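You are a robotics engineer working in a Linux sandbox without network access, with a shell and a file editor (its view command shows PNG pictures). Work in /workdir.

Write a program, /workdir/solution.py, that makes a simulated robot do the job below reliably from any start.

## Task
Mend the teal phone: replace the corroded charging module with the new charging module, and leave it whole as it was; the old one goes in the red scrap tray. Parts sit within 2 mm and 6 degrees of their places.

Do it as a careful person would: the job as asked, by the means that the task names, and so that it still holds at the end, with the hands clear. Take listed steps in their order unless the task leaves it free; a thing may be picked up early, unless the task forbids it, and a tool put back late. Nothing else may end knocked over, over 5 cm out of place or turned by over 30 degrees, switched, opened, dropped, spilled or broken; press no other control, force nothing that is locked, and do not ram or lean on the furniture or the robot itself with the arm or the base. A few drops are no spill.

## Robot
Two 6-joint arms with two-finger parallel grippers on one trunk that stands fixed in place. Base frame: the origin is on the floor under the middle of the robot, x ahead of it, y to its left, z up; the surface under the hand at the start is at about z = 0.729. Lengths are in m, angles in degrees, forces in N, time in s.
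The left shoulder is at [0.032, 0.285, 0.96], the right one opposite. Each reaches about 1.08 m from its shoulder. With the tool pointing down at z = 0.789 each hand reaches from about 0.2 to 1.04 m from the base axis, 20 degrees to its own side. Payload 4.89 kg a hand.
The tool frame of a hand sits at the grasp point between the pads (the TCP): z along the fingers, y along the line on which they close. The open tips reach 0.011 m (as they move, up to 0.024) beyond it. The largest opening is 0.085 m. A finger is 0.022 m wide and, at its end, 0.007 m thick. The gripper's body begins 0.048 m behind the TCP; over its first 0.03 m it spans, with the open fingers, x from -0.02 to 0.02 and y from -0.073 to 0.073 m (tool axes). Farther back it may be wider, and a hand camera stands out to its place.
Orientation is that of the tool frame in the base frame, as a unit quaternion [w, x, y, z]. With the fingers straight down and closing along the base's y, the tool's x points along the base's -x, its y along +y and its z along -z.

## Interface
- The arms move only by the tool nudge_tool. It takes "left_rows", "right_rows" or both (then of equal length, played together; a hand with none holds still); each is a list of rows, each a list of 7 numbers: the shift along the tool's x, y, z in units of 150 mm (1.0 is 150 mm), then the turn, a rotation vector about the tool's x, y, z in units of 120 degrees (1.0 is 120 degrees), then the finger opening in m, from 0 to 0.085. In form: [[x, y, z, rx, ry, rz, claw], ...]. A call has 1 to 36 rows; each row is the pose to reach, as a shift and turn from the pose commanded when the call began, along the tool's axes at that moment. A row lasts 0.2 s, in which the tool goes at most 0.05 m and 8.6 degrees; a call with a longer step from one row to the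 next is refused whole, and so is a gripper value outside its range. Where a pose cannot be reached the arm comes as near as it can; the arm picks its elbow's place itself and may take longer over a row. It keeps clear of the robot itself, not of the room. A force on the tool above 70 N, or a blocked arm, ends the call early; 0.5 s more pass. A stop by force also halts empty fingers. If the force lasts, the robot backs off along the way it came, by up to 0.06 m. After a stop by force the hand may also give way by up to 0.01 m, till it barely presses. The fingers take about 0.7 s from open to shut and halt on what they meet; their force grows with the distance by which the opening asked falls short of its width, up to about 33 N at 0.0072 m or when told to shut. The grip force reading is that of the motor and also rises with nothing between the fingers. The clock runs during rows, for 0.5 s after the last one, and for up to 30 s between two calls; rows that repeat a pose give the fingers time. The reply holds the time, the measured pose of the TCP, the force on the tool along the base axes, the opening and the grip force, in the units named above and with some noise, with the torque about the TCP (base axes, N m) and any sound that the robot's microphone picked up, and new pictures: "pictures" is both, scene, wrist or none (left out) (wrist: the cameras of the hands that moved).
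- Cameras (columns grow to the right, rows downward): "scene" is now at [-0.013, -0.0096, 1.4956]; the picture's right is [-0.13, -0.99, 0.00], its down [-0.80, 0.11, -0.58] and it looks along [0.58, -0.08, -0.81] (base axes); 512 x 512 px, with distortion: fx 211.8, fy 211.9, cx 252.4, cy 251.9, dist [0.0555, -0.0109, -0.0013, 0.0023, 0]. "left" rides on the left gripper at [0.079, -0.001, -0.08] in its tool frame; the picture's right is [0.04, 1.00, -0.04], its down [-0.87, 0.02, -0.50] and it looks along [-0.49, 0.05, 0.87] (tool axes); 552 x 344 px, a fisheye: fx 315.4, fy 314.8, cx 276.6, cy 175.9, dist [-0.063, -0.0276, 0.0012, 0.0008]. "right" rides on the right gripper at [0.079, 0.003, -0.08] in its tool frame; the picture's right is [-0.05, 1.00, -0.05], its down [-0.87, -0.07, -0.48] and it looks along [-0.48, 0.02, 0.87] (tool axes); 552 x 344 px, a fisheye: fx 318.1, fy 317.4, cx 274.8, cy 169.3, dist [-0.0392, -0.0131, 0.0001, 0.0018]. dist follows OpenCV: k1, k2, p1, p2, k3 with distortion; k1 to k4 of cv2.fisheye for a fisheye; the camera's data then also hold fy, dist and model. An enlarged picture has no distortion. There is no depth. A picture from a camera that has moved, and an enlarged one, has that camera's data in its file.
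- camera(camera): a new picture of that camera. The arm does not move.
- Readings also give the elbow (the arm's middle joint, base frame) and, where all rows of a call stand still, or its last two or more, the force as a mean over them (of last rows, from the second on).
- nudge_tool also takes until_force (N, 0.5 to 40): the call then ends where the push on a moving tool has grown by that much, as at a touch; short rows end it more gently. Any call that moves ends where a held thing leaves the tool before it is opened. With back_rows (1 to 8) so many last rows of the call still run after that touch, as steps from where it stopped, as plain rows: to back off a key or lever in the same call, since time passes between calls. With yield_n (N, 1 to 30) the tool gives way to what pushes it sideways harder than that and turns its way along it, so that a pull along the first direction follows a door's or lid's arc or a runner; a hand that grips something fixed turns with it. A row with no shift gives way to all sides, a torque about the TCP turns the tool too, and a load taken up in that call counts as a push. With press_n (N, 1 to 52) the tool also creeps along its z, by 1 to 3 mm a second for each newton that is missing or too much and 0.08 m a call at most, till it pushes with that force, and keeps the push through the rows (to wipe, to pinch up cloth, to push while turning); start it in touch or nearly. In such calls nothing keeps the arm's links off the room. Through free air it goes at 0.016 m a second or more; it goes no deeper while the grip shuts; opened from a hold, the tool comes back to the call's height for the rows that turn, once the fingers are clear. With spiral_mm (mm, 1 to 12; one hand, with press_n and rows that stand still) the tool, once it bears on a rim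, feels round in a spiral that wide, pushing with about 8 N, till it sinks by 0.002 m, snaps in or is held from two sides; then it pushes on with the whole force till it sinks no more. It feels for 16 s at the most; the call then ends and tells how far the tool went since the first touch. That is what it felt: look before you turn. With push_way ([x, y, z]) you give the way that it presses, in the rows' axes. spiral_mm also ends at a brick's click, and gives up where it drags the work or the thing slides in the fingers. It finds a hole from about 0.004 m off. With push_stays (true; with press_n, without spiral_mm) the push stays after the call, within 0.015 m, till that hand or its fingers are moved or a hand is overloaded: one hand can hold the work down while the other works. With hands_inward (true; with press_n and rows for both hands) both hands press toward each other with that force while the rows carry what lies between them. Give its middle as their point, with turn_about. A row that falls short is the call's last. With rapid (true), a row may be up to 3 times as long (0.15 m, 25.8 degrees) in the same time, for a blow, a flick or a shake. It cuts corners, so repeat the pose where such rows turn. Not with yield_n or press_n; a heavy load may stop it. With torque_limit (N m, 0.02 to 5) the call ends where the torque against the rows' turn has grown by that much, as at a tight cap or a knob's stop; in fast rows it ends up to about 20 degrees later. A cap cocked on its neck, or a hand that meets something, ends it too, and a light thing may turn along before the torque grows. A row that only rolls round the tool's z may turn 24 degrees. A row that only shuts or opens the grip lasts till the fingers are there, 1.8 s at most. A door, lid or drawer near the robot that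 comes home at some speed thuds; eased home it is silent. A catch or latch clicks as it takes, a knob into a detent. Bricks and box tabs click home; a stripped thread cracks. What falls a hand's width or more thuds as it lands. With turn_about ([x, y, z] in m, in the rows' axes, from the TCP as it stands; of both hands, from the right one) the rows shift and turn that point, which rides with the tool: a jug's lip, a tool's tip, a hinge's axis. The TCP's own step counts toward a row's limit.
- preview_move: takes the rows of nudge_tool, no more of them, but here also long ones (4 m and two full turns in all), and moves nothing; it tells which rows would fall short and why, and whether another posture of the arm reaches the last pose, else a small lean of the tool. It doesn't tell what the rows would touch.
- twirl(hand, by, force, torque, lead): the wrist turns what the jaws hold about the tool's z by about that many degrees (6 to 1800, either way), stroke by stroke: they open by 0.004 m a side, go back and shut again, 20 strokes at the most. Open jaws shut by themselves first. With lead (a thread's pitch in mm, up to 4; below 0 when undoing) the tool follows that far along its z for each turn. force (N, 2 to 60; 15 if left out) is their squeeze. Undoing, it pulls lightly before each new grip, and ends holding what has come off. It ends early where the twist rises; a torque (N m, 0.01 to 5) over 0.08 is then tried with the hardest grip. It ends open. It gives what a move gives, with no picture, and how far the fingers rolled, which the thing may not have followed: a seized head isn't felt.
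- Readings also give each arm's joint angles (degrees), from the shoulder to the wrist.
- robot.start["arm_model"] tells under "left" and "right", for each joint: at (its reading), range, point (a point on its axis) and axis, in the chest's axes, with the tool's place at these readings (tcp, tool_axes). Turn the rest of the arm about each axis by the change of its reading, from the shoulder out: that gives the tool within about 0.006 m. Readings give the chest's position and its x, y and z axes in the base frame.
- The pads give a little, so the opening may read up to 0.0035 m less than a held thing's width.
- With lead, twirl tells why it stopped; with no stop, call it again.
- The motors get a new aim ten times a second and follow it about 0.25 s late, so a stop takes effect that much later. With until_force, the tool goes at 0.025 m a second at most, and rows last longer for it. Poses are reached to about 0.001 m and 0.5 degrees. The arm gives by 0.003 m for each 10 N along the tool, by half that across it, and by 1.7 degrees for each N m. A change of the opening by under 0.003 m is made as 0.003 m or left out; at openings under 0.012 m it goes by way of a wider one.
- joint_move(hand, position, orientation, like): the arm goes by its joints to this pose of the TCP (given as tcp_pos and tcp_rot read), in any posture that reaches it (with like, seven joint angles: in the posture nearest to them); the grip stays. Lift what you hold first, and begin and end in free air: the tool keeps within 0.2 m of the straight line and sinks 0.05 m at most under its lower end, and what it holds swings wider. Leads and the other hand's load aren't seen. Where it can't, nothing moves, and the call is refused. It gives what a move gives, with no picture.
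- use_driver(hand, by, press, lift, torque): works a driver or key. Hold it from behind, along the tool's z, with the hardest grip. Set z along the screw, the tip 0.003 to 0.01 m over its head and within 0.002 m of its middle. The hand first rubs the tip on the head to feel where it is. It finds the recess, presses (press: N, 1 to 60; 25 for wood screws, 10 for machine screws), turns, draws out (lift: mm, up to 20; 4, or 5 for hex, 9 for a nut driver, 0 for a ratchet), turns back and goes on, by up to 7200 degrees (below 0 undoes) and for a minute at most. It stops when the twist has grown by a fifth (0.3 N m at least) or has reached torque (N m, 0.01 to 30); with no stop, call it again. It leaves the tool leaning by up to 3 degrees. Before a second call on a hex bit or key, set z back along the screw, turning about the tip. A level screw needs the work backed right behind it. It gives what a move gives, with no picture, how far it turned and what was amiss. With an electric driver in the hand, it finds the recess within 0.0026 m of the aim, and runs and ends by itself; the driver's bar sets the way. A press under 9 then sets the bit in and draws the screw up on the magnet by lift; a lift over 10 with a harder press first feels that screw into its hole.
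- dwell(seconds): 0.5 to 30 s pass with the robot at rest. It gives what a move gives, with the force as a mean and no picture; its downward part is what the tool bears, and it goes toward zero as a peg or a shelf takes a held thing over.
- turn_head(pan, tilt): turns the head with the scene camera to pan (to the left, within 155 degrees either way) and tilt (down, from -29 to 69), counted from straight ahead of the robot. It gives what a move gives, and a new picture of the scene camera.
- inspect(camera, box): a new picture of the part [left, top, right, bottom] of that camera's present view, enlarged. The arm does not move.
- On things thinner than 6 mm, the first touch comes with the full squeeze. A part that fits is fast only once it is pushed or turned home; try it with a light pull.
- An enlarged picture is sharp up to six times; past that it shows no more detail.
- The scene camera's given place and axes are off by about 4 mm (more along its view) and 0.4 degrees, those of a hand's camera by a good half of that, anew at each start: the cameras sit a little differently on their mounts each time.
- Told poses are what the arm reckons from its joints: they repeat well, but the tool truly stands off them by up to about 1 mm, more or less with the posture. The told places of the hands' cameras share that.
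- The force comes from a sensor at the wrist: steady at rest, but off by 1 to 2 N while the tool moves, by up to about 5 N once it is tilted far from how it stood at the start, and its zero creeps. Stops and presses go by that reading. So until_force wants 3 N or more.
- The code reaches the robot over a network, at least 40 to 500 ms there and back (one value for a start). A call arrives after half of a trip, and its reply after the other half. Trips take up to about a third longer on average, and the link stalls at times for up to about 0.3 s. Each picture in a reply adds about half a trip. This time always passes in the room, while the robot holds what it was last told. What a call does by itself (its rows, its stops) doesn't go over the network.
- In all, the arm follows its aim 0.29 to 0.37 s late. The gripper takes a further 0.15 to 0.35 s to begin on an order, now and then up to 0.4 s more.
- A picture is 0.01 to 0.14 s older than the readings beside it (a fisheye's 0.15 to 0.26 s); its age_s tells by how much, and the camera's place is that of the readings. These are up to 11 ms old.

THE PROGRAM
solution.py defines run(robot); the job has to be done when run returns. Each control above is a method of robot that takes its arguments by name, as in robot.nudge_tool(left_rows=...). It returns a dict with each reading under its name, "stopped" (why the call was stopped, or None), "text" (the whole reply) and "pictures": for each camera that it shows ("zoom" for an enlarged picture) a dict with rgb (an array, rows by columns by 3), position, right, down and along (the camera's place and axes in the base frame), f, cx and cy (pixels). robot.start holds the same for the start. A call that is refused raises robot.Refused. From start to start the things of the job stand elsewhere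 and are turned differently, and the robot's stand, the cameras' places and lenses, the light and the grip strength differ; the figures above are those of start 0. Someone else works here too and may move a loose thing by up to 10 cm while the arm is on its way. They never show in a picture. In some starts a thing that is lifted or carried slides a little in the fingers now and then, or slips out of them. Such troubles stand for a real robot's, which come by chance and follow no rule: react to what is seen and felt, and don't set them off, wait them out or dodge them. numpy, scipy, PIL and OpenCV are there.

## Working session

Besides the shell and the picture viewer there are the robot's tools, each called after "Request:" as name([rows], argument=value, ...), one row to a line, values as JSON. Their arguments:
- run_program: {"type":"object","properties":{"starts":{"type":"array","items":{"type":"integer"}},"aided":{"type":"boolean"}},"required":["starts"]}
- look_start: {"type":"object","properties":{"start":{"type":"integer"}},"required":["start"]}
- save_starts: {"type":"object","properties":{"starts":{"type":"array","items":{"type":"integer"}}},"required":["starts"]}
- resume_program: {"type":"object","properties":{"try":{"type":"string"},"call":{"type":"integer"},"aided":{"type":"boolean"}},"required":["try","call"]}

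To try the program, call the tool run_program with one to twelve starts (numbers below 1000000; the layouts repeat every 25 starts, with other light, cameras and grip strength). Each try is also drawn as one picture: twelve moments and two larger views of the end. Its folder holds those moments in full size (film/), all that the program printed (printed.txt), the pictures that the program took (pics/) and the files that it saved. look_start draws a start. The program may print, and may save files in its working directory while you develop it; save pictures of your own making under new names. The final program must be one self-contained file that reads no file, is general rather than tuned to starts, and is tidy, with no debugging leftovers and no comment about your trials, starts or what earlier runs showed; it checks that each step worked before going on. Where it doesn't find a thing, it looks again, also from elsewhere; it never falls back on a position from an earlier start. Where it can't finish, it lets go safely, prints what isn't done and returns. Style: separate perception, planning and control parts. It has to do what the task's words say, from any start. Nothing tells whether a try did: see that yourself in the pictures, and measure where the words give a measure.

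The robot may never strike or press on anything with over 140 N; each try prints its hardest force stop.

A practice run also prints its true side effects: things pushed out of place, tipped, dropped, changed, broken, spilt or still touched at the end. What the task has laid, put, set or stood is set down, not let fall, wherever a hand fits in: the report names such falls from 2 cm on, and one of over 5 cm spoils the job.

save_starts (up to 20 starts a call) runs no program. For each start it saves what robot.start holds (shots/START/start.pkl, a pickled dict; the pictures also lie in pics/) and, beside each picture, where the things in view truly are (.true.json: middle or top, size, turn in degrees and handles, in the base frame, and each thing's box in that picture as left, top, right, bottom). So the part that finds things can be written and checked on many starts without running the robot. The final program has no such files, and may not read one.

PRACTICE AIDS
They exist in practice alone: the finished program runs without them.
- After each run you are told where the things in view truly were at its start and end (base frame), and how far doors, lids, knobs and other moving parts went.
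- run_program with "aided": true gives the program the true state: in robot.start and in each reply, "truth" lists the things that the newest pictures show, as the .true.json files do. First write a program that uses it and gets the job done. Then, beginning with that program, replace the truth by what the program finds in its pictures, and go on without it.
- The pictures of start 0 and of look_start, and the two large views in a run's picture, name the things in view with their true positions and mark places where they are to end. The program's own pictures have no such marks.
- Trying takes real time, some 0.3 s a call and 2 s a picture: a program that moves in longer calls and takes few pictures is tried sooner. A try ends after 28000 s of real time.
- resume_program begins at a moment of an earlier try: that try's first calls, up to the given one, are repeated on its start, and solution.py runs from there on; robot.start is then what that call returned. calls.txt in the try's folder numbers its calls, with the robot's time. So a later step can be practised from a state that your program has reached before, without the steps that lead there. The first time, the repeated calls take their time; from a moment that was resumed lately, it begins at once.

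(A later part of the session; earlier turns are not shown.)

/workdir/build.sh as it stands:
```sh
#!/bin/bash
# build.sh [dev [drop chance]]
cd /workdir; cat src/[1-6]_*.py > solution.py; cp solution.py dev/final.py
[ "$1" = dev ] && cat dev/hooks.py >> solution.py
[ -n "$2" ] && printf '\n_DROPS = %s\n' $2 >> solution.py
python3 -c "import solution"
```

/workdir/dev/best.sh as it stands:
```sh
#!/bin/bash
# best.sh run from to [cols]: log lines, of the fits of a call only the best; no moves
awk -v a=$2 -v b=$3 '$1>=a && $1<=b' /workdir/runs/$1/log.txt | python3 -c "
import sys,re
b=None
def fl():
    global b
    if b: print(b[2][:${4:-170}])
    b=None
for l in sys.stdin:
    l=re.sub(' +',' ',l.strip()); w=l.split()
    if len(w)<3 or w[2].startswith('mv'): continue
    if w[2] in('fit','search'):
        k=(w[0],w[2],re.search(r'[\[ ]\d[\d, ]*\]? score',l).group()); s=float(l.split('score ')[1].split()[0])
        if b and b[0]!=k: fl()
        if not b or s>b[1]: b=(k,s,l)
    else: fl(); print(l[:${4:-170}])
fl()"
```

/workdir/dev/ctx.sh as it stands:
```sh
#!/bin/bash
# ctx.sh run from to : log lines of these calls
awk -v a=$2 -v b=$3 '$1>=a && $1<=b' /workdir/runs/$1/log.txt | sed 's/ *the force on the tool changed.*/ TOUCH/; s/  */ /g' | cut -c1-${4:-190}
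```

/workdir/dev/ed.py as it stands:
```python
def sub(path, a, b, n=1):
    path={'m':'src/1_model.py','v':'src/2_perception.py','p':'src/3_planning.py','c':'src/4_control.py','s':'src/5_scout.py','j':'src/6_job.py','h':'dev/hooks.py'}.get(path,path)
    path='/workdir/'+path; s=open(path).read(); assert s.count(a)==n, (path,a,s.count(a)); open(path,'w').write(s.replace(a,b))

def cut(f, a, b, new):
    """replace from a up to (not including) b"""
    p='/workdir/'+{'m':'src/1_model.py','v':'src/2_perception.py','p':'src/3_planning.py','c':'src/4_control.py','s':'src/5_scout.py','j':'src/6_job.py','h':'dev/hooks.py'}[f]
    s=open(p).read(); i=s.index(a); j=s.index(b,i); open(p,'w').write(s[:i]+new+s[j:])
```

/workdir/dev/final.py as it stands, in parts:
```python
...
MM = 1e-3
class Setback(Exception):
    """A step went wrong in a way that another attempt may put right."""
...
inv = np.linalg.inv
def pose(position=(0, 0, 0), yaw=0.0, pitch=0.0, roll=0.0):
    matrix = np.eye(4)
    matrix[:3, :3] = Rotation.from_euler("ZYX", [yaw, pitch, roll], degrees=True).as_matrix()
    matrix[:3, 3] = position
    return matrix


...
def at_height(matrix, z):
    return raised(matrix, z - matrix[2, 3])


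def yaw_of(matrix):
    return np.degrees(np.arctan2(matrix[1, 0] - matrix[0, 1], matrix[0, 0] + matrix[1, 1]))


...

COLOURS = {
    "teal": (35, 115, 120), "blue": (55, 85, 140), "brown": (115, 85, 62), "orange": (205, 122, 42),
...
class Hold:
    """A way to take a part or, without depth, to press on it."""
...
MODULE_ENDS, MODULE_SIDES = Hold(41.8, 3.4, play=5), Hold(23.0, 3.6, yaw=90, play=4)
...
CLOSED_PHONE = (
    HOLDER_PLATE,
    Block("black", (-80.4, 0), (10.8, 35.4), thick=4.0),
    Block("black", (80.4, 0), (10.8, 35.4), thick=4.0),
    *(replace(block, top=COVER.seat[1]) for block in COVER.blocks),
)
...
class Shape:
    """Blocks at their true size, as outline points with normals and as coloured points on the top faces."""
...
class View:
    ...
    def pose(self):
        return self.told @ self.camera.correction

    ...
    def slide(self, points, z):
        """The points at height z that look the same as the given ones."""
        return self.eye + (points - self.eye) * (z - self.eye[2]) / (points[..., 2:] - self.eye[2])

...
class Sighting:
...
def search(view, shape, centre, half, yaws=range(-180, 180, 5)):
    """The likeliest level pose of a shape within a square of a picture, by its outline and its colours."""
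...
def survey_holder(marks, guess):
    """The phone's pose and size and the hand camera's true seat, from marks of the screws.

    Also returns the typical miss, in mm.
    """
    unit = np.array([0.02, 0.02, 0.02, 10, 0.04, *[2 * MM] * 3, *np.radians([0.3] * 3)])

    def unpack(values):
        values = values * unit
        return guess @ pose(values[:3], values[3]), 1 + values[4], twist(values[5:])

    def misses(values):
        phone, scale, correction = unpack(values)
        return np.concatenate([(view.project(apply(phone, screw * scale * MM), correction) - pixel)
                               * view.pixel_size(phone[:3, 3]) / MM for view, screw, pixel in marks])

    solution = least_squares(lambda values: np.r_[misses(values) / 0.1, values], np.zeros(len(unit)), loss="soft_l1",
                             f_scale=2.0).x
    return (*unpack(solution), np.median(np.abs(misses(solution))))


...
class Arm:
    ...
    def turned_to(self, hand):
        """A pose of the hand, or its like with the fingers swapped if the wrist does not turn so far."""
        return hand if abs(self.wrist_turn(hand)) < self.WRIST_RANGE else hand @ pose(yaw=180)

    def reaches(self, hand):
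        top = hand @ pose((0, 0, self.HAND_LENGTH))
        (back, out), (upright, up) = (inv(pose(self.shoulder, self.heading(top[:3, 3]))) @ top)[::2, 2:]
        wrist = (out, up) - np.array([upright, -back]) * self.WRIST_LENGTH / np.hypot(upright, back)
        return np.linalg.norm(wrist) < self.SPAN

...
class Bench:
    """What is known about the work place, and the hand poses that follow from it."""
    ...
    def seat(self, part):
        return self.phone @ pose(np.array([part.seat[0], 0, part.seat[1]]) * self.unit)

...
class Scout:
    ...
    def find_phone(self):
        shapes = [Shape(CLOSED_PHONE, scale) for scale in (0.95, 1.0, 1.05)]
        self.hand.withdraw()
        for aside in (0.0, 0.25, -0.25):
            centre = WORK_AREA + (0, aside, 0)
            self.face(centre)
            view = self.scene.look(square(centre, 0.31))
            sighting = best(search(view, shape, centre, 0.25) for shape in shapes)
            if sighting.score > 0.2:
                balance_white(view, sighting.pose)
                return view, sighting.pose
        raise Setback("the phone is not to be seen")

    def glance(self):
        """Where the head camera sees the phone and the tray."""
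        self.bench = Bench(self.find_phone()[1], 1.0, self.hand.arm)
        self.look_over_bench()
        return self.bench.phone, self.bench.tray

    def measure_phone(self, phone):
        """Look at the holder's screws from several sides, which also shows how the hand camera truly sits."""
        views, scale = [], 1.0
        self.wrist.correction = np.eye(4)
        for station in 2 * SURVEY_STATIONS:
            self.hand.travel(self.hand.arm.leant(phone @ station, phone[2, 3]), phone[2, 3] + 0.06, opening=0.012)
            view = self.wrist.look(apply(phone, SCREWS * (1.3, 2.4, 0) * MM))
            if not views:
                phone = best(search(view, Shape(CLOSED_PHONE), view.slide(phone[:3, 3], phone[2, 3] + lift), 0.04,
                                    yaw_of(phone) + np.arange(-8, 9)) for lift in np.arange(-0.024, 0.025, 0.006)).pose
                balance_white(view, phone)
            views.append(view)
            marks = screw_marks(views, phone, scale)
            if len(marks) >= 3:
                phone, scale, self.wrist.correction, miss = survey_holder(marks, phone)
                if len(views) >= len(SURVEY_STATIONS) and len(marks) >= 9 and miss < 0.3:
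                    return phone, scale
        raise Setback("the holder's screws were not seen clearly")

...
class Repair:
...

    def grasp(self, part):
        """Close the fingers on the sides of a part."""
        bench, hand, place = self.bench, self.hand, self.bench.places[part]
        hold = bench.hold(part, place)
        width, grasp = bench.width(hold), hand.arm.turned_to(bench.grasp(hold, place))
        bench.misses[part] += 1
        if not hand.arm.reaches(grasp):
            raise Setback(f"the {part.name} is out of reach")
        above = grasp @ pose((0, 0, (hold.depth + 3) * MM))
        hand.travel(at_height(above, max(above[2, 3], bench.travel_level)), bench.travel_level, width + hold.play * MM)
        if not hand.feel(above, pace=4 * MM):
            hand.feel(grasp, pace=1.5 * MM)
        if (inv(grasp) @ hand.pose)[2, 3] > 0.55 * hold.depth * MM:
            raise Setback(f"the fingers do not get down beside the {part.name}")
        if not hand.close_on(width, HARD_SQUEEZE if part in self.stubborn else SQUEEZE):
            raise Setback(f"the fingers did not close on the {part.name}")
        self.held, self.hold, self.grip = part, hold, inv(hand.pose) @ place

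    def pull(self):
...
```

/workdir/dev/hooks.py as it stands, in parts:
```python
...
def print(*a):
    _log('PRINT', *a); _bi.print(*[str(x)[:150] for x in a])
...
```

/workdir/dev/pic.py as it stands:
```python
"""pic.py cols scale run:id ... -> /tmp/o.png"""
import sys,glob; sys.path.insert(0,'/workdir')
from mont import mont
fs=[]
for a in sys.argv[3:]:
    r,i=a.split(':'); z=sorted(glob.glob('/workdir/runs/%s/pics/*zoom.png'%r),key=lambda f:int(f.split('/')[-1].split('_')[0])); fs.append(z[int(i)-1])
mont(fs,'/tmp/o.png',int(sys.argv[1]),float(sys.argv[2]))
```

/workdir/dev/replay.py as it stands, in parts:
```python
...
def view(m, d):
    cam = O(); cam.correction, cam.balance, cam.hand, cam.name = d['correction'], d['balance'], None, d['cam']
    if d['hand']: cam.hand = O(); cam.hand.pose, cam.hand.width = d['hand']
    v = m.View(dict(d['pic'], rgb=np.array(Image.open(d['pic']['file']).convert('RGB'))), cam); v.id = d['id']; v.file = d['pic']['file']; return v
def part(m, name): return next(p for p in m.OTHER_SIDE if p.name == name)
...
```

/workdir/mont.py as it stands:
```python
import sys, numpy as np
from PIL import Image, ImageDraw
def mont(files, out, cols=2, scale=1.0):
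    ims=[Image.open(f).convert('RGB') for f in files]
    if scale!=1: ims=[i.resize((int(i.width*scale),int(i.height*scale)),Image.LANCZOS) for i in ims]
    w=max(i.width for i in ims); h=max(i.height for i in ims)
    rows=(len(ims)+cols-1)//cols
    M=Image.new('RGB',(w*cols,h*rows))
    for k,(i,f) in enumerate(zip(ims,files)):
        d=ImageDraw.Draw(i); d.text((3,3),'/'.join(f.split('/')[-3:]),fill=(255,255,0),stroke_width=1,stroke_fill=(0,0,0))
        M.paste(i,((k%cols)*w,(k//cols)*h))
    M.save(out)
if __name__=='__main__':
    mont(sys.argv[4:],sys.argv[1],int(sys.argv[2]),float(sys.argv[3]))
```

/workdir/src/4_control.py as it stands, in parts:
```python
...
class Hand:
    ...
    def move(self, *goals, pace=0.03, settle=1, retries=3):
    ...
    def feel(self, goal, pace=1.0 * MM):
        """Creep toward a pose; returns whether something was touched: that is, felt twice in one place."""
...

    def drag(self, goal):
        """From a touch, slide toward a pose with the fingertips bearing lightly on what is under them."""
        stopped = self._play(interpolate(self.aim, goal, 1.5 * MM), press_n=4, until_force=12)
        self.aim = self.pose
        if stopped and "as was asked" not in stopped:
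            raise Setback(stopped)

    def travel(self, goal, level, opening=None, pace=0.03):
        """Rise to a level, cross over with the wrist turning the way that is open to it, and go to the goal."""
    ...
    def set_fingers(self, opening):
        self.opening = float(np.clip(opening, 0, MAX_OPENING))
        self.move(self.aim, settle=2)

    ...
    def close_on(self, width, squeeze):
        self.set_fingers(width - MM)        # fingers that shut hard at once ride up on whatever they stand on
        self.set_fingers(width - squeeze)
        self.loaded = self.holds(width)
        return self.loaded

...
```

```bash
cd /workdir && cat > dev/tries.py <<'E'
import re,sys
cur=None
for l in open('/workdir/runs/%s/log.txt'%sys.argv[1]):
    a=re.search(r'mvL? (F?)\s+tip \((\S+) (\S+) (\S+) \| (\S+) (\S+) (\S+)\) err \[(.*?)\] w (\S+)/(\S+) g (\S+) f \[(.*?)\](.*)',l)
    if 'TRY' in l: cur=l.split('TRY')[1].strip().ljust(16)
    elif 'RES' in l: print(cur,l.split('RES')[1].strip()); cur=None
    elif a and cur: cur+=(' F(y%s z%s)'%(a[3],a[4]) if a[1] else ' [z%s w%s fz%.0f%s]'%(a[4],a[9],float(a[12].split()[2]),' LEFT' if 'left the' in l else ''))
E
python3 dev/tries.py 040_start13; tail -9 runs/040_start13/log.txt | cut -c1-170
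```

```text
0 0 (2, 5)       F(y0.1 z2.7) F(y0.1 z2.7) [z2.9 w20.8 fz3] [z2.9 w20.8 fz3] True
1 0 (2, 5)       F(y-0.4 z2.6) F(y-0.4 z2.6) [z2.8 w20.8 fz3] [z2.8 w20.8 fz3] True
1 1 (2, 5)       F(y0.5 z3.0) F(y0.5 z2.6) [z2.8 w20.8 fz0] [z2.8 w20.8 fz0] True
1 -1 (2, 5)      F(y-1.8 z4.0) F(y-1.8 z3.9) [z4.8 w18.9 fz3] [z5.2 w16.4 fz4] False
0 2 (2, 5)       F(y1.0 z4.0) F(y0.3 z2.8) F(y0.3 z2.6) [z2.8 w20.8 fz0] [z2.8 w20.8 fz0] True
0 0 (3, 8)       F(y-1.1 z3.8) F(y-1.1 z3.7) [z5.0 w17.9 fz4] [z5.3 w12.3 fz5] False
1 0 (3, 8)       F(y-0.3 z2.8) F(y-0.3 z2.6) [z2.7 w20.8 fz0] [z2.7 w20.8 fz0] True
1 1 (3, 8)       F(y0.5 z2.8) F(y0.5 z2.7) [z2.9 w20.8 fz0] [z2.9 w20.8 fz0] True
1 -1 (3, 8)      F(y-1.7 z3.8) F(y-1.7 z3.8) [z4.9 w17.5 fz5] [z5.2 w12.0 fz5] False
0 2 (3, 8)       F(y1.7 z3.4) F(y1.7 z3.4) [z5.0 w17.5 fz4] [z5.3 w12.0 fz5] False
0 0 (5,)         F(y-0.3 z2.8) F(y-0.3 z2.8) [z2.9 w20.8 fz3] True
1 0 (5,)         F(y-0.1 z2.6) F(y-0.2 z2.5) [z2.7 w20.8 fz3] True
1 1 (5,)         F(y0.4 z2.6) F(y0.3 z2.6) [z2.8 w20.8 fz2] True
1 -1 (5,)        F(y-1.7 z4.0) F(y-1.7 z3.9) [z5.0 w16.0 fz4] False
0 2 (5,)         F(y1.3 z4.0) F(y1.3 z3.9) [z5.2 w15.6 fz5] False
0 0 (8,)         F(y-0.2 z2.7) F(y-0.2 z2.7) [z2.9 w20.8 fz2] True
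1 0 (8,)         F(y-0.3 z2.6) F(y-0.3 z2.5) [z2.7 w20.8 fz3] True
1 1 (8,)         F(y0.2 z3.5) F(y0.3 z2.6) F(y0.3 z2.6) [z2.8 w20.8 fz2] True
1 -1 (8,)        F(y-2.0 z3.9) F(y-2.0 z3.9) [z5.3 w12.7 fz4] False
0 2 (8,)         F(y1.0 z4.1) F(y0.7 z2.7) F(y0.7 z2.6) [z2.7 w20.8 fz1] True
1 0 (2, 5)       F(y-0.4 z2.7) F(y-0.4 z2.5) [z2.7 w20.8 fz0] [z2.7 w20.8 fz0] True
118 382.1 RES True
119 384.2     mvL   tip (-47.5 -0.5 18.3 | 89.8 0.1 -0.4) err [-0.61  0.23 -0.89] w 20.8/15.8 g 16 f [ 0.4  0.3 -0.2] heard: pop 
120 389.1     mvL   tip (-47.5 -0.4 18.2 | 89.8 0.1 -0.4) err [-0.61  0.13 -0.79] w 20.8/15.8 g 17 f [ 0.4  0.4 -0.4] 
120 389.1 PRINT The phone is mended and the corroded module lies in the scrap tray.
120 389.1  -let_go
121 390.8     mvL   tip (-47.5 -0.4 18.4 | 89.8 0.1 -0.4) err [-0.61  0.13 -0.79] w 26.0/25.8 g 0 f [ 0.1  0.7 -0.3] 
122 392.1     mvL   tip (-47.3 -0.5 39.5 | 89.8 0.1 -0.9) err [ 0.   0.1 -1.1] w 26.0/25.8 g 0 f [ 0.3  0.6 -0.1] 
123 397.4     mvL   tip (-439.9 153.1 423.4 | 3.5 -0.3 -0.1) err [ 1.8 -0.3  1.4] w 26.0/25.8 g 0 f [0.2 0.2 0. ] 
123 397.4 real 208 s cpu 1 s pics 0
```

```bash
cd /workdir && grep -n "fit " runs/038_start13/log.txt | sed -n '8,24p' | cut -c1-90; python3 dev/pic.py 2 1.0 038_start13:18 038_start13:19 038_start13:31 038_start13:32
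```

```text
152: 84 158.7   fit link strip [17] score 0.97 seat (-296.2 120.2 12.8 | 0.0 0.2 -0.5) chg
164: 92 173.8   fit corroded module [18] score 0.97 seat (-0.7 -0.2 0.7 | -0.1 -0.1 -0.4) 
179:102 191.7   fit corroded module [19] score 0.98 seat (0.2 0.3 -0.6 | -0.3 -0.1 0.1) ch
193:112 208.4   fit corroded module [20] score 0.98 seat (-0.5 -0.1 0.6 | -0.1 -0.2 -0.5) 
206:121 225.1   fit corroded module [21] score 0.98 seat (-0.0 0.4 -0.3 | -0.1 0.0 0.3) ch
219:130 241.1   fit corroded module [22] score 0.97 seat (-0.8 -0.1 0.8 | -0.1 -0.2 -0.4) 
232:139 257.9   fit corroded module [23] score 0.98 seat (-0.0 0.3 -0.3 | -0.1 0.1 0.3) ch
246:149 276.0   fit corroded module [24] score 0.94 seat (-0.8 -0.0 0.8 | -0.1 -0.2 -0.4) 
258:158 291.6   fit corroded module [26] score 0.94 seat (121.2 -217.2 12.5 | 38.3 -13.4 -
269:166 304.2   fit corroded module [27] score 0.37 seat (120.8 -220.5 -8.2 | 36.2 -12.9 -
277:168 307.8   fit corroded module [28] score 0.92 seat (123.8 -218.1 -21.5 | 35.5 -2.2 -
278:168 307.8   fit corroded module [28] score 0.57 seat (124.9 -217.2 -23.6 | 38.0 21.0 3
279:168 307.8   fit corroded module [28] score 0.60 seat (123.7 -218.2 -21.3 | 34.8 -10.4 
280:168 307.8   fit corroded module [28] score 0.60 seat (122.5 -219.9 -17.7 | 33.9 -1.4 1
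281:168 307.8   fit corroded module [28] score 0.43 seat (124.0 -218.1 -21.7 | 33.9 -1.9 -
282:168 307.8   fit corroded module [28] score 0.93 seat (123.5 -218.5 -20.7 | 35.6 -1.8 -
283:168 307.8   fit corroded module [28] score 0.56 seat (124.8 -217.3 -23.2 | 37.6 21.1 2
```

View /tmp/o.png

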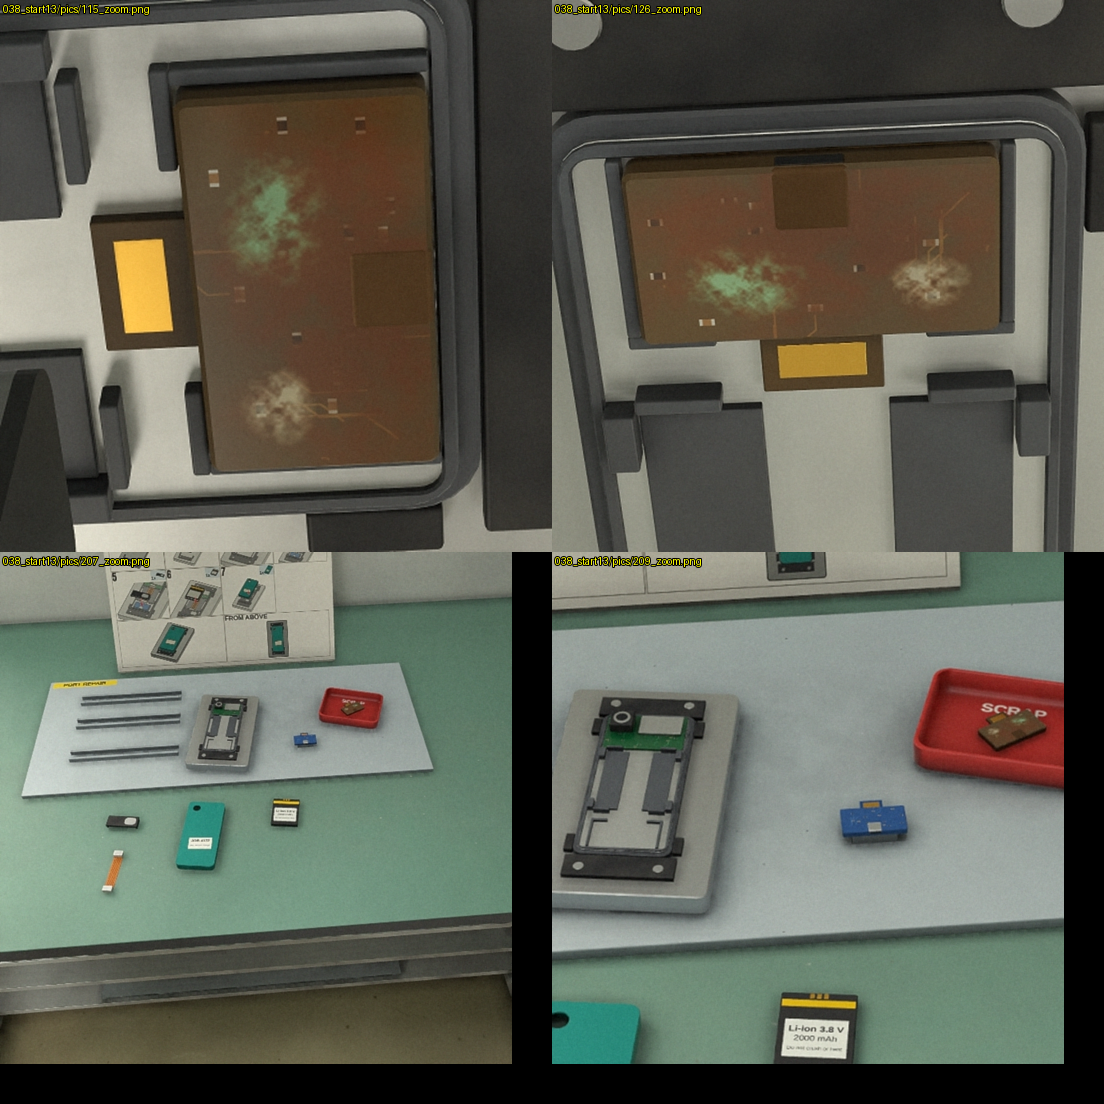

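```bash
cd /workdir && python3 - <<'E'
import glob,re,os,numpy as np,collections
np.set_printoptions(precision=2,suppress=True)
D=collections.defaultdict(list); A=collections.defaultdict(list)
for r in sorted(glob.glob('runs/03[4-8]*')):
    f=r+'/log.txt'
    if not os.path.exists(f): continue
    L=open(f).read().splitlines(); seen=set()
    for i,l in enumerate(L):
        a=re.search(r'== (take_out|scrap) (.*)',l)
        if a and a[2] not in seen:
            seen.add(a[2])
            for k in L[i+1:i+5]:
                b=re.search(r'fit .* seat \((.*?)\)',k)
                if b: D[a[2]].append([float(x) for x in b[1].replace('|','').split()]); break
for k,v in D.items(): v=np.array(v); print(k,len(v),v.mean(0),v.std(0),np.abs(v).max(0))
E
```

```text
back cover 37 [-0.05 -0.02 -0.06 -0.01 -0.05  0.04] [0.16 0.2  0.17 0.05 0.14 0.11] [0.4 0.6 0.3 0.1 0.4 0.3]
battery 37 [-0.18  0.06  0.15  0.01  0.01  0.05] [0.23 0.2  0.18 0.03 0.13 0.11] [0.7 0.6 0.6 0.1 0.3 0.3]
speaker box 37 [ 0.2   0.04 -0.43 -0.04 -0.42  0.06] [0.23 0.19 0.33 0.14 0.19 0.22] [1.  0.5 1.6 0.6 1.2 0.6]
link strip 37 [-0.2  -0.06 -0.19  0.05 -0.16 -0.03] [0.23 0.19 0.23 0.1  0.44 0.2 ] [0.8 0.5 0.7 0.3 1.4 0.5]
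corroded module 37 [-0.23 -0.35  0.46  0.05  0.11 -0.5 ] [0.25 0.3  0.28 0.16 0.2  0.44] [0.7 1.1 1.1 0.6 0.6 1.1]
```

```bash
cd /workdir && PYTHONPATH=dev python3 - <<'E'
from ed import sub, cut
sub('m',"    play: float = 7.0               # how much wider than the part the fingers come down\n",
"    play: float = 7.0               # how much wider than the part the fingers come down\n    tight: bool = False             # the fingers have to find a gap between ribs and go down to its floor\n")
sub('m',"Hold(23.0, 3.6, yaw=90, play=4)","Hold(23.0, 2.9, yaw=90, play=4, tight=True)")
sub('m',"tuple(replace(MODULE_SIDES, at=(0, y), play=7) for y in (-19, 19))","tuple(Hold(23.0, 3.6, (0, y), yaw=90) for y in (-19, 19))")
sub('m',"holds=(MODULE_SIDES, replace(MODULE_ENDS, play=3)))","holds=(MODULE_SIDES, MODULE_SIDES, replace(MODULE_ENDS, play=3)))")
sub('p',"""        self.places[part] = place

    def lies_in_seat""","""        self.places[part] = self.seat(part) if part in self.fitted and self.lies_in_seat(part, place) else place

    def lies_in_seat""")
sub('c',"self.set_fingers(width - MM)        # fingers","self.set_fingers(width - 2 * MM)    # fingers")
cut('j',"    def grasp(self, part):","        if not hand.close_on(",'''    def reach_down(self, grasp, hold):
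        """Bring the open fingers down beside a part; returns how far short of the hold's depth they stay."""
        hand = self.hand
        if not hand.feel(grasp @ pose((0, 0, (hold.depth + 3) * MM)), pace=4 * MM):
            for aside in (0, 0.9, -0.9, 0) if hold.tight else (0,):
                hand.move(grasp @ pose((aside * MM, 0, (hold.depth + 1) * MM)), pace=3 * MM) if hold.tight else None
        return (inv(grasp) @ hand.pose)[2, 3]

    def grasp(self, part):
        """Close the fingers on the sides of a part."""
''')
E
git -C /workdir status 2>/dev/null | head -1; PYTHONPATH=dev python3 - <<'E'
from ed import sub, cut
cut('j',"    def reach_down(","        if not hand.close_on(",'''    def grasp(self, part):
        """Close the fingers on the sides of a part."""
        bench, hand, place = self.bench, self.hand, self.bench.places[part]
        hold = bench.hold(part, place)
        width, grasp = bench.width(hold), hand.arm.turned_to(bench.grasp(hold, place))
        bench.misses[part] += 1
        if not hand.arm.reaches(grasp):
            raise Setback(f"the {part.name} is out of reach")
        above = grasp @ pose((0, 0, (hold.depth + 3) * MM))
        hand.travel(at_height(above, max(above[2, 3], bench.travel_level)), bench.travel_level, width + hold.play * MM)
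        if not hand.feel(above, pace=4 * MM):
            if hold.tight:
                hand.find_floor(grasp)
            else:
                hand.feel(grasp, pace=1.5 * MM)
        if hand.short_of(grasp) > 0.55 * hold.depth * MM:
            raise Setback(f"the fingers do not get down beside the {part.name}")
''')
sub('c',"    def drag(self, goal):",'''    def short_of(self, goal):
        return (inv(goal) @ self.pose)[2, 3]

    def find_floor(self, goal):
        """Feel down into a narrow gap whose floor lies at about a pose, trying to either side if its rim is met."""
        for aside in (0.0, 0.9 * MM, -0.9 * MM, 0.0):
            self.move(goal @ pose((aside, 0, max(self.short_of(goal), 3 * MM) + MM)), pace=2 * MM)
            self.feel(goal @ pose((aside, 0, -2 * MM)), pace=1.5 * MM)
            if self.short_of(goal) < 0.55 * MM:
                return

    def drag(self, goal):''')
sub('s',"for scale in (0.95, 1.0, 1.05)]","for scale in USUAL_SCALE * np.array([0.94, 1.0, 1.06])]")
sub('s',"Bench(self.find_phone()[1], 1.0, self.hand.arm)","Bench(self.find_phone()[1], USUAL_SCALE, self.hand.arm)")
sub('s',"views, scale = [], 1.0","views, scale = [], USUAL_SCALE")
sub('s',"""search(view, Shape(CLOSED_PHONE), view.slide(phone[:3, 3], phone[2, 3] + lift), 0.04,
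                                    yaw_of(phone) + np.arange(-8, 9)) for lift in np.arange(-0.024, 0.025, 0.006)).pose""",
"""search(view, shape, view.slide(phone[:3, 3], phone[2, 3] + lift), 0.04,
                                    yaw_of(phone) + np.arange(-8, 9)) for lift in np.arange(-0.03, 0.031, 0.006)).pose""")
sub('s',"            if not views:\n","            if not views:\n                shape = Shape(CLOSED_PHONE, scale)\n")
sub('v',"unit = np.array([0.02, 0.02, 0.02, 10, 0.04,","unit = np.array([0.02, 0.02, 0.02, 10, 0.05,")
sub('v',"1 + values[4], twist","USUAL_SCALE + values[4], twist")
sub('m',"COLOURS = {","USUAL_SCALE = 0.97\n\nCOLOURS = {")
E
./build.sh dev; dev/best.sh 038_start150 255 268 200; echo; dev/best.sh 038_start152 150 162 200; echo; dev/best.sh 038_start153 190 205 200; echo; dev/ctx.sh 038_start153 76 88 170;  echo; dev/ctx.sh 038_start153 308 317 170
```

```text
255 487.9 hold Hold(width=53.2, depth=6.2, at=(0, 0), yaw=0.0, play=7.0, lean=4)
256 489.3 -carry
258 493.7 fit speaker box [43] score 0.98 seat (-0.3 -0.6 13.9 | -0.2 -0.2 -0.1) chg (-0.5 -0.1 0.2 | -0.0 -0.2 -0.1)
258 493.7 slide speaker box (-0.5 -0.1 0.2 | -0.0 -0.2 -0.1)
258 493.7 -lower
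262 499.7 rest -0.0
266 504.7 fit speaker box [44] score 0.99 seat (1.1 0.3 0.1 | -0.5 -1.4 -0.4) chg (1.4 -0.0 -1.0 | -0.3 -1.1 -0.3)
266 504.7 PRINT Trying again: the speaker box does not lie in its seat
266 504.7 -let_go
266 504.7 == put_in speaker box
268 506.6 fit speaker box [45] score 0.97 seat (0.8 0.5 0.2 | -0.5 -2.0 -0.6) chg (-0.3 0.2 0.0 | -0.0 -2.0 -0.6)
268 506.6 -press_home speaker box

150 295.8 proud 0.2
151 296.9 == put_in link strip
153 301.5 fit link strip [30] score 0.84 seat (-249.4 -233.1 -32.0 | -0.0 1.0 -0.3) chg (-1.5 -0.6 2.3 | -0.2 0.8 -0.1)
153 301.5 -grasp link strip
158 312.7 hold Hold(width=14.7, depth=4.2, at=(-28, 0), yaw=0.0, play=7.0, lean=0)
159 314.1 -carry
161 319.0 fit link strip [31] score 0.76 seat (1.5 -0.9 17.6 | 0.4 -6.4 0.1) chg (-0.6 -0.3 -1.0 | 0.6 1.7 -0.2)
161 319.0 slide link strip (1.7 -0.4 2.7 | 0.5 -6.3 -0.2)
161 319.0 PRINT Trying again: the link strip has tipped in the fingers
161 319.0 -let_go
162 320.9 -carry

193 349.9 hold Hold(width=14.7, depth=4.2, at=(-28, 0), yaw=0.0, play=7.0, lean=8)
194 351.1 -carry
196 355.9 fit link strip [37] score 0.73 seat (-1.3 -0.4 12.1 | 0.1 2.4 0.3) chg (0.9 -0.4 -0.5 | -0.0 2.7 0.3)
196 355.9 slide link strip (-2.0 -0.4 -0.9 | -0.0 2.7 0.3)
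196 355.9 -lower
200 362.4 rest -0.3
204 367.1 fit link strip [38] score 0.78 seat (1.5 0.4 1.4 | -0.0 1.1 0.3) chg (1.1 0.1 0.4 | 0.0 1.3 0.4)
204 367.1 PRINT Trying again: the link strip does not lie in its seat
204 367.1 -let_go
204 367.1 == put_in link strip

 76 145.9 mv F tip (-232.0 130.6 -24.1 | 0.0 -2.0 0.2) err [-0.46 -0.58 0. ] w 50.2/44.6 g 21 f [0.4 0.1 0.7] ): TOUCH
 77 147.2 mv F tip (-232.1 130.7 -24.1 | 0.0 -2.0 0.2) err [-0.36 -0.68 0. ] w 50.2/44.6 g 20 f [0.4 0.2 0.8] ): TOUCH
 77 147.2 rest -1.5
 78 148.8 mv tip (-232.2 130.7 -23.0 | 0.0 -2.0 0.2) err [-0.36 -0.68 0. ] w 56.1/55.6 g 0 f [ 0.3 -0.1 0.4] 
 79 150.3 mv tip (-232.6 130.4 23.8 | 0.0 -2.0 0.2) err [ 0.04 -0.28 -0.31] w 56.1/55.6 g 0 f [ 0.2 0.1 -1. ] 
 79 150.3 == take_out link strip
 80 154.5 mv tip (-32.8 -0.2 33.9 | 0.1 -5.5 1.8) err [-0.12 -0.58 0.11] w 30.0/29.7 g 0 f [ 0.1 0.4 -0.3] 
 81 154.5 fit link strip [18] score 0.89 seat (0.3 0.0 -0.3 | 0.0 -0.1 0.0) chg (0.3 0.0 -0.3 | 0.0 -0.1 0.0) 
 81 154.5 -grasp link strip
 82 156.6 mv tip (-27.7 -0.3 19.7 | 0.3 -8.2 0.1) err [-0.12 0.38 -0.21] w 21.1/20.7 g 0 f [ 0.2 -0.1 0.8] 
 83 157.8 mv F tip (-27.5 0.8 12.7 | -0.3 -8.2 0.1) err [-0.12 -0.82 0.34] w 21.1/20.7 g 0 f [ 0.3 -0.3 0.4] 
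 84 159.7 mv F tip (-26.5 0.6 5.8 | -0.3 -8.2 0.1) err [-0.12 -0.57 0.11] w 21.1/20.7 g 0 f [0.7 0. 0.4] 
 85 161.4 mv tip (-26.6 0.2 5.7 | -0.3 -8.2 -0.0) err [-0.12 -0.27 0.01] w 13.5/12.7 g 2 f [ 0.7 -1.9 0.8] 
 86 163.7 mv tip (-26.5 0.2 5.6 | -0.2 -7.8 0.1) err [-0.32 -0.17 0.01] w 13.5/8.7 g 19 f [ 0.1 -0.2 0.5] 
 86 163.7 hold Hold(width=14.7, depth=4.2, at=(-28, 0), yaw=0.0, play=7.0, lean=8)
 87 165.8 mv tip (-27.1 0.2 21.2 | -0.3 -7.8 0.1) err [ 0.28 -0.07 0.41] w 13.5/8.7 g 19 f [-0.2 0.4 -0.8] heard: pop 
 87 165.8 -carry
 88 170.2 mv tip (-338.4 -108.5 18.9 | -0.3 -7.8 0.1) err [0. 0. 0.] w 7.6/8.7 g 0 f [0.5 0.1 0.1] d): the held thing left the tool; the comm
 88 170.2 PRINT Trying again: stopped in row 18 (right hand): the held thing left the tool; the commanded pose is now the measured one
 88 170.2 -let_go

308 529.1 mv tip (10.4 0.2 20.3 | 0.1 -16.4 -0.2) err [-0.5 -0.31 -0.01] w 0.0/0.0 g 29 f [0.3 0. 0. ] 
308 529.1 == put_in back cover
309 533.6 mv tip (-236.0 3.3 27.6 | -0.1 -0.2 -0.4) err [ 0.34 -0.7 1.09] w 74.9/74.7 g 0 f [0.9 0.6 0.2] 
310 533.6 fit back cover [50] score 0.98 seat (-230.9 2.6 -27.7 | 0.0 -0.0 0.2) chg (-0.1 -0.1 0.4 | 0.1 0.2 0.0) 
310 533.6 -grasp back cover
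311 535.9 mv tip (-234.5 3.0 26.5 | -0.1 -14.1 -0.4) err [ 0.05 -0.48 -0.01] w 66.0/65.7 g 0 f [0.6 0.3 0. ] 
312 538.6 mv F tip (-233.8 3.1 -9.0 | -0.1 -14.1 -0.4) err [-0.55 -0.68 0.78] w 65.7/65.7 g 0 f [0.5 0.4 0.3] 
313 541.1 mv F tip (-231.7 2.9 -20.7 | -0.1 -14.1 -0.4) err [ 0.22 -0.35 0.84] w 65.7/65.7 g 0 f [0.1 0.5 0.2] 
314 542.6 mv tip (-231.3 2.9 -22.4 | -0.1 -14.1 -0.4) err [ 0.22 -0.35 0.84] w 58.7/57.7 g 4 f [-0.1 0.8 0.5] 
315 544.1 mv tip (-231.3 2.9 -22.3 | -0.1 -14.1 -0.4) err [ 0.22 -0.35 0.74] w 58.7/53.7 g 21 f [0.1 0.6 0.2] 
315 544.1 hold Hold(width=62.9, depth=9.0, at=(0, 0), yaw=0.0, play=7.0, lean=14)
316 545.4 mv tip (-231.7 2.4 -13.9 | -0.1 -14.1 -0.4) err [0.52 0.15 0.34] w 58.7/53.7 g 20 f [-0.2 0. 0. ] 
316 545.4 -carry
317 546.8 mv tip (-183.2 2.4 18.1 | -0.1 -13.9 -0.3) err [0. 0. 0.] w 52.5/53.7 g 0 f [-0.1 0.2 -0.2] ): the held thing left the tool; the comma
317 546.8 PRINT Trying again: stopped in row 5 (right hand): the held thing left the tool; the commanded pose is now the measured one
317 546.8 -let_go
```

```bash
cd /workdir && PYTHONPATH=dev python3 - <<'E'
from ed import sub, cut
sub('m',"holds=(MODULE_SIDES, MODULE_SIDES, replace(MODULE_ENDS, play=3)))","holds=(MODULE_SIDES, replace(MODULE_ENDS, play=3)))")
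E
./build.sh dev
```

```text
(no output)
```

Request:
run_program(starts=[38,63,88,61,64,62,155,178,151,159])

```text
start 38: the program ran to its end; ended at 1784 s after 765 calls; force stops 0; side effects: none; picture: runs/041_start38/film.png
truly, at the start (base frame, m): phone body middle [0.868, 0.13, 0.754], turned -94.0 degrees; charging module middle [0.846, -0.008, 0.743], turned -85.0 degrees; teal back cover middle [0.868, 0.13, 0.757], turned -94.0 degrees; scrap top [0.926, -0.091, 0.737], turned -103.0 degrees
truly, at the end (base frame, m): phone body middle [0.867, 0.131, 0.754], turned -94.0 degrees; charging module middle [0.824, 0.134, 0.755], turned -94.0 degrees; teal back cover middle [0.867, 0.131, 0.757], turned -94.0 degrees; corroded charging module middle [0.891, 0.0, 0.739], turned -101.0 degrees; scrap top [0.899, -0.003, 0.737], turned -101.0 degrees
Trying again: stopped in row 7 (left hand): the held thing left the tool; the commanded pose is now the measured one
Trying again: stopped in row 9 (left hand): the held thing left the tool; the commanded pose is now the measured one
Trying again: the corroded module is out of reach
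Trying again: the corroded module is out of reach
Trying again: the corroded module does not lie flat
Trying again: the fingers do not get down beside the corroded module
Trying again: the corroded module does not lie flat
Trying again: the fingers do not get down beside the corroded module
Trying again: the fingers do not get down beside the corroded module
Trying again: the fingers do not get down beside the corroded module
Trying again: the fingers do not get down beside the corroded module
Trying again: stopped in row 4 (left hand): the held thing left the tool; the commanded pose is now the measured one
Trying again: the new module does not lie in its seat
Trying again: the new module did not snap home
The phone is mended and the corroded module lies in the scrap tray.

start 63: the program ran to its end; ended at 588 s after 277 calls; force stops 0; side effects: none; picture: runs/041_start63/film.png
truly, at the start (base frame, m): phone body middle [0.868, 0.13, 0.754], turned -94.0 degrees; charging module middle [0.846, -0.008, 0.743], turned -85.0 degrees; teal back cover middle [0.868, 0.13, 0.757], turned -94.0 degrees; scrap top [0.926, -0.091, 0.737], turned -103.0 degrees
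truly, at the end (base frame, m): phone body middle [0.868, 0.13, 0.754], turned -94.0 degrees; charging module middle [0.825, 0.133, 0.755], turned -94.0 degrees; teal back cover middle [0.868, 0.13, 0.757], turned -94.0 degrees; corroded charging module middle [0.933, -0.094, 0.739], turned -58.0 degrees; scrap top [0.926, -0.091, 0.737], turned -103.0 degrees
The phone is mended and the corroded module lies in the scrap tray.

start 88: the program ran to its end; ended at 564 s after 302 calls; force stops 1, the hardest at 70 N; side effects: none; picture: runs/041_start88/film.png
truly, at the start (base frame, m): phone body middle [0.868, 0.13, 0.754], turned -94.0 degrees; charging module middle [0.846, -0.008, 0.743], turned -85.0 degrees; teal back cover middle [0.868, 0.13, 0.757], turned -94.0 degrees; scrap top [0.926, -0.091, 0.737], turned -103.0 degrees; phone holder middle [0.868, 0.13, 0.742], turned -94.0 degrees
truly, at the end (base frame, m): phone body middle [0.868, 0.13, 0.754], turned -94.0 degrees; charging module middle [0.824, 0.133, 0.755], turned -94.0 degrees; teal back cover middle [0.868, 0.13, 0.757], turned -94.0 degrees; corroded charging module middle [0.931, -0.095, 0.739], turned -60.0 degrees; scrap top [0.926, -0.091, 0.737], turned -103.0 degrees
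Trying again: stopped in row 3 (left hand): the force on the tool passed its limit at 70 N (the readings are from after the stop); the commanded pose 
The phone is mended and the corroded module lies in the scrap tray.

start 61: the program ran to its end; ended at 611 s after 285 calls; force stops 0; side effects: none; picture: runs/041_start61/film.png
truly, at the start (base frame, m): phone body middle [0.789, 0.096, 0.759], turned -104.0 degrees; charging module middle [0.758, -0.031, 0.746], turned -92.0 degrees; teal back cover middle [0.789, 0.096, 0.762], turned -104.0 degrees; scrap top [0.853, -0.117, 0.741], turned 21.0 degrees; red scrap tray middle [0.853, -0.117, 0.747], turned 21.0 degrees; phone holder middle [0.789, 0.096, 0.746], turned -104.0 degrees; port repair parts board middle [0.822, 0.098, 0.737], turned -89.0 degrees
truly, at the end (base frame, m): phone body middle [0.79, 0.096, 0.759], turned -104.0 degrees; charging module middle [0.746, 0.107, 0.759], turned -104.0 degrees; teal back cover middle [0.79, 0.096, 0.762], turned -104.0 degrees; corroded charging module middle [0.858, -0.114, 0.743], turned -61.0 degrees; scrap top [0.853, -0.117, 0.741], turned 21.0 degrees
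The phone is mended and the corroded module lies in the scrap tray.

start 64: the program ran to its end; ended at 539 s after 278 calls; force stops 0; side effects: none; picture: runs/041_start64/film.png
truly, at the start (base frame, m): phone body middle [0.676, 0.157, 0.767], turned -66.0 degrees; charging module middle [0.635, 0.001, 0.755], turned -93.0 degrees; teal back cover middle [0.676, 0.157, 0.771], turned -66.0 degrees; scrap top [0.73, -0.085, 0.75], turned 154.0 degrees; red scrap tray middle [0.73, -0.085, 0.756], turned 154.0 degrees; phone holder middle [0.676, 0.157, 0.755], turned -66.0 degrees; port repair parts board middle [0.688, 0.138, 0.746], turned -83.0 degrees
truly, at the end (base frame, m): phone body middle [0.675, 0.157, 0.767], turned -66.0 degrees; charging module middle [0.635, 0.139, 0.768], turned -66.0 degrees; teal back cover middle [0.675, 0.157, 0.771], turned -66.0 degrees; corroded charging module middle [0.734, -0.091, 0.752], turned -115.0 degrees; scrap top [0.731, -0.085, 0.75], turned 154.0 degrees
The phone is mended and the corroded module lies in the scrap tray.

start 62: the program ran to its end; ended at 477 s after 276 calls; force stops 0; side effects: none; picture: runs/041_start62/film.png
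truly, at the start (base frame, m): phone body middle [0.63, 0.115, 0.756], turned -79.0 degrees; charging module middle [0.578, -0.009, 0.742], turned -90.0 degrees; teal back cover middle [0.63, 0.115, 0.759], turned -79.0 degrees; scrap top [0.662, -0.089, 0.736], turned -91.0 degrees; red scrap tray middle [0.662, -0.089, 0.742], turned -91.0 degrees; phone holder middle [0.63, 0.115, 0.742], turned -79.0 degrees; port repair parts board middle [0.635, 0.124, 0.732], turned -86.0 degrees
truly, at the end (base frame, m): phone body middle [0.631, 0.115, 0.756], turned -79.0 degrees; charging module middle [0.584, 0.107, 0.756], turned -79.0 degrees; teal back cover middle [0.631, 0.115, 0.759], turned -79.0 degrees; corroded charging module middle [0.659, -0.092, 0.739], turned -180.0 degrees; scrap top [0.663, -0.089, 0.736], turned -91.0 degrees
The phone is mended and the corroded module lies in the scrap tray.

start 155: the program ran to its end; ended at 597 s after 320 calls; force stops 0; side effects: none; picture: runs/041_start155/film.png
truly, at the start (base frame, m): phone body middle [0.729, -0.086, 0.751], turned -75.0 degrees; charging module middle [0.664, -0.222, 0.738], turned 105.0 degrees; teal back cover middle [0.729, -0.086, 0.754], turned -75.0 degrees; scrap top [0.751, -0.34, 0.732], turned -171.0 degrees; phone holder middle [0.729, -0.086, 0.738], turned -75.0 degrees; port repair parts board middle [0.738, -0.101, 0.728], turned -94.0 degrees; red scrap tray middle [0.751, -0.34, 0.738], turned -171.0 degrees
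truly, at the end (base frame, m): phone body middle [0.729, -0.086, 0.751], turned -75.0 degrees; charging module middle [0.685, -0.098, 0.752], turned -76.0 degrees; teal back cover middle [0.729, -0.086, 0.754], turned -75.0 degrees; corroded charging module middle [0.745, -0.332, 0.734], turned 90.0 degrees; scrap top [0.751, -0.34, 0.732], turned -171.0 degrees
Trying again: the fingers did not close on the link strip
Trying again: the link strip has tipped in the fingers
The phone is mended and the corroded module lies in the scrap tray.

start 178: the program ran to its end; ended at 602 s after 271 calls; force stops 0; side effects: none; picture: runs/041_start178/film.png
truly, at the start (base frame, m): phone body middle [0.69, 0.018, 0.768], turned -81.0 degrees; charging module middle [0.639, -0.098, 0.756], turned -115.0 degrees; teal back cover middle [0.69, 0.018, 0.772], turned -81.0 degrees; scrap top [0.7, -0.202, 0.75], turned -52.0 degrees; red scrap tray middle [0.7, -0.202, 0.756], turned -52.0 degrees; port repair parts board middle [0.695, 0.033, 0.746], turned -87.0 degrees; phone holder middle [0.69, 0.018, 0.755], turned -81.0 degrees; port repair leaflet middle [0.966, 0.088, 0.871], turned -86.0 degrees
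truly, at the end (base frame, m): phone body middle [0.691, 0.019, 0.768], turned -81.0 degrees; charging module middle [0.646, 0.012, 0.769], turned -81.0 degrees; teal back cover middle [0.691, 0.019, 0.772], turned -81.0 degrees; corroded charging module middle [0.704, -0.204, 0.752], turned -140.0 degrees; scrap top [0.7, -0.202, 0.75], turned -52.0 degrees
The phone is mended and the corroded module lies in the scrap tray.

start 151: the program ran to its end; ended at 520 s after 292 calls; force stops 0; side effects: none; picture: runs/041_start151/film.png
truly, at the start (base frame, m): phone body middle [0.671, -0.045, 0.765], turned -90.0 degrees; charging module middle [0.6, -0.148, 0.752], turned -95.0 degrees; teal back cover middle [0.671, -0.045, 0.769], turned -90.0 degrees; scrap top [0.671, -0.291, 0.746], turned 170.0 degrees; red scrap tray middle [0.671, -0.291, 0.752], turned 170.0 degrees; port repair parts board middle [0.673, -0.022, 0.742], turned -95.0 degrees; phone holder middle [0.671, -0.045, 0.752], turned -90.0 degrees; port repair leaflet middle [0.94, -0.035, 0.867], turned -97.0 degrees
truly, at the end (base frame, m): phone body middle [0.671, -0.045, 0.765], turned -90.0 degrees; charging module middle [0.624, -0.045, 0.766], turned -90.0 degrees; teal back cover middle [0.671, -0.045, 0.769], turned -90.0 degrees; corroded charging module middle [0.664, -0.299, 0.748], turned 90.0 degrees; scrap top [0.671, -0.291, 0.746], turned 170.0 degrees
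Trying again: stopped in row 7 (right hand): the held thing left the tool; the commanded pose is now the measured one
The phone is mended and the corroded module lies in the scrap tray.

start 159: the program ran to its end; ended at 512 s after 273 calls; force stops 0; side effects: none; picture: runs/041_start159/film.png
truly, at the start (base frame, m): phone body middle [0.64, 0.074, 0.757], turned -92.0 degrees; charging module middle [0.621, -0.042, 0.743], turned -75.0 degrees; teal back cover middle [0.64, 0.074, 0.76], turned -92.0 degrees; scrap top [0.721, -0.122, 0.737], turned -103.0 degrees; red scrap tray middle [0.721, -0.122, 0.743], turned -103.0 degrees; phone holder middle [0.64, 0.074, 0.743], turned -92.0 degrees; port repair parts board middle [0.666, 0.088, 0.733], turned -83.0 degrees; port repair leaflet middle [0.931, 0.137, 0.859], turned -86.0 degrees
truly, at the end (base frame, m): phone body middle [0.64, 0.074, 0.757], turned -92.0 degrees; charging module middle [0.593, 0.075, 0.757], turned -91.0 degrees; teal back cover middle [0.64, 0.074, 0.76], turned -92.0 degrees; corroded charging module middle [0.716, -0.129, 0.74], turned 160.0 degrees; scrap top [0.721, -0.122, 0.737], turned -103.0 degrees
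The phone is mended and the corroded module lies in the scrap tray.
```

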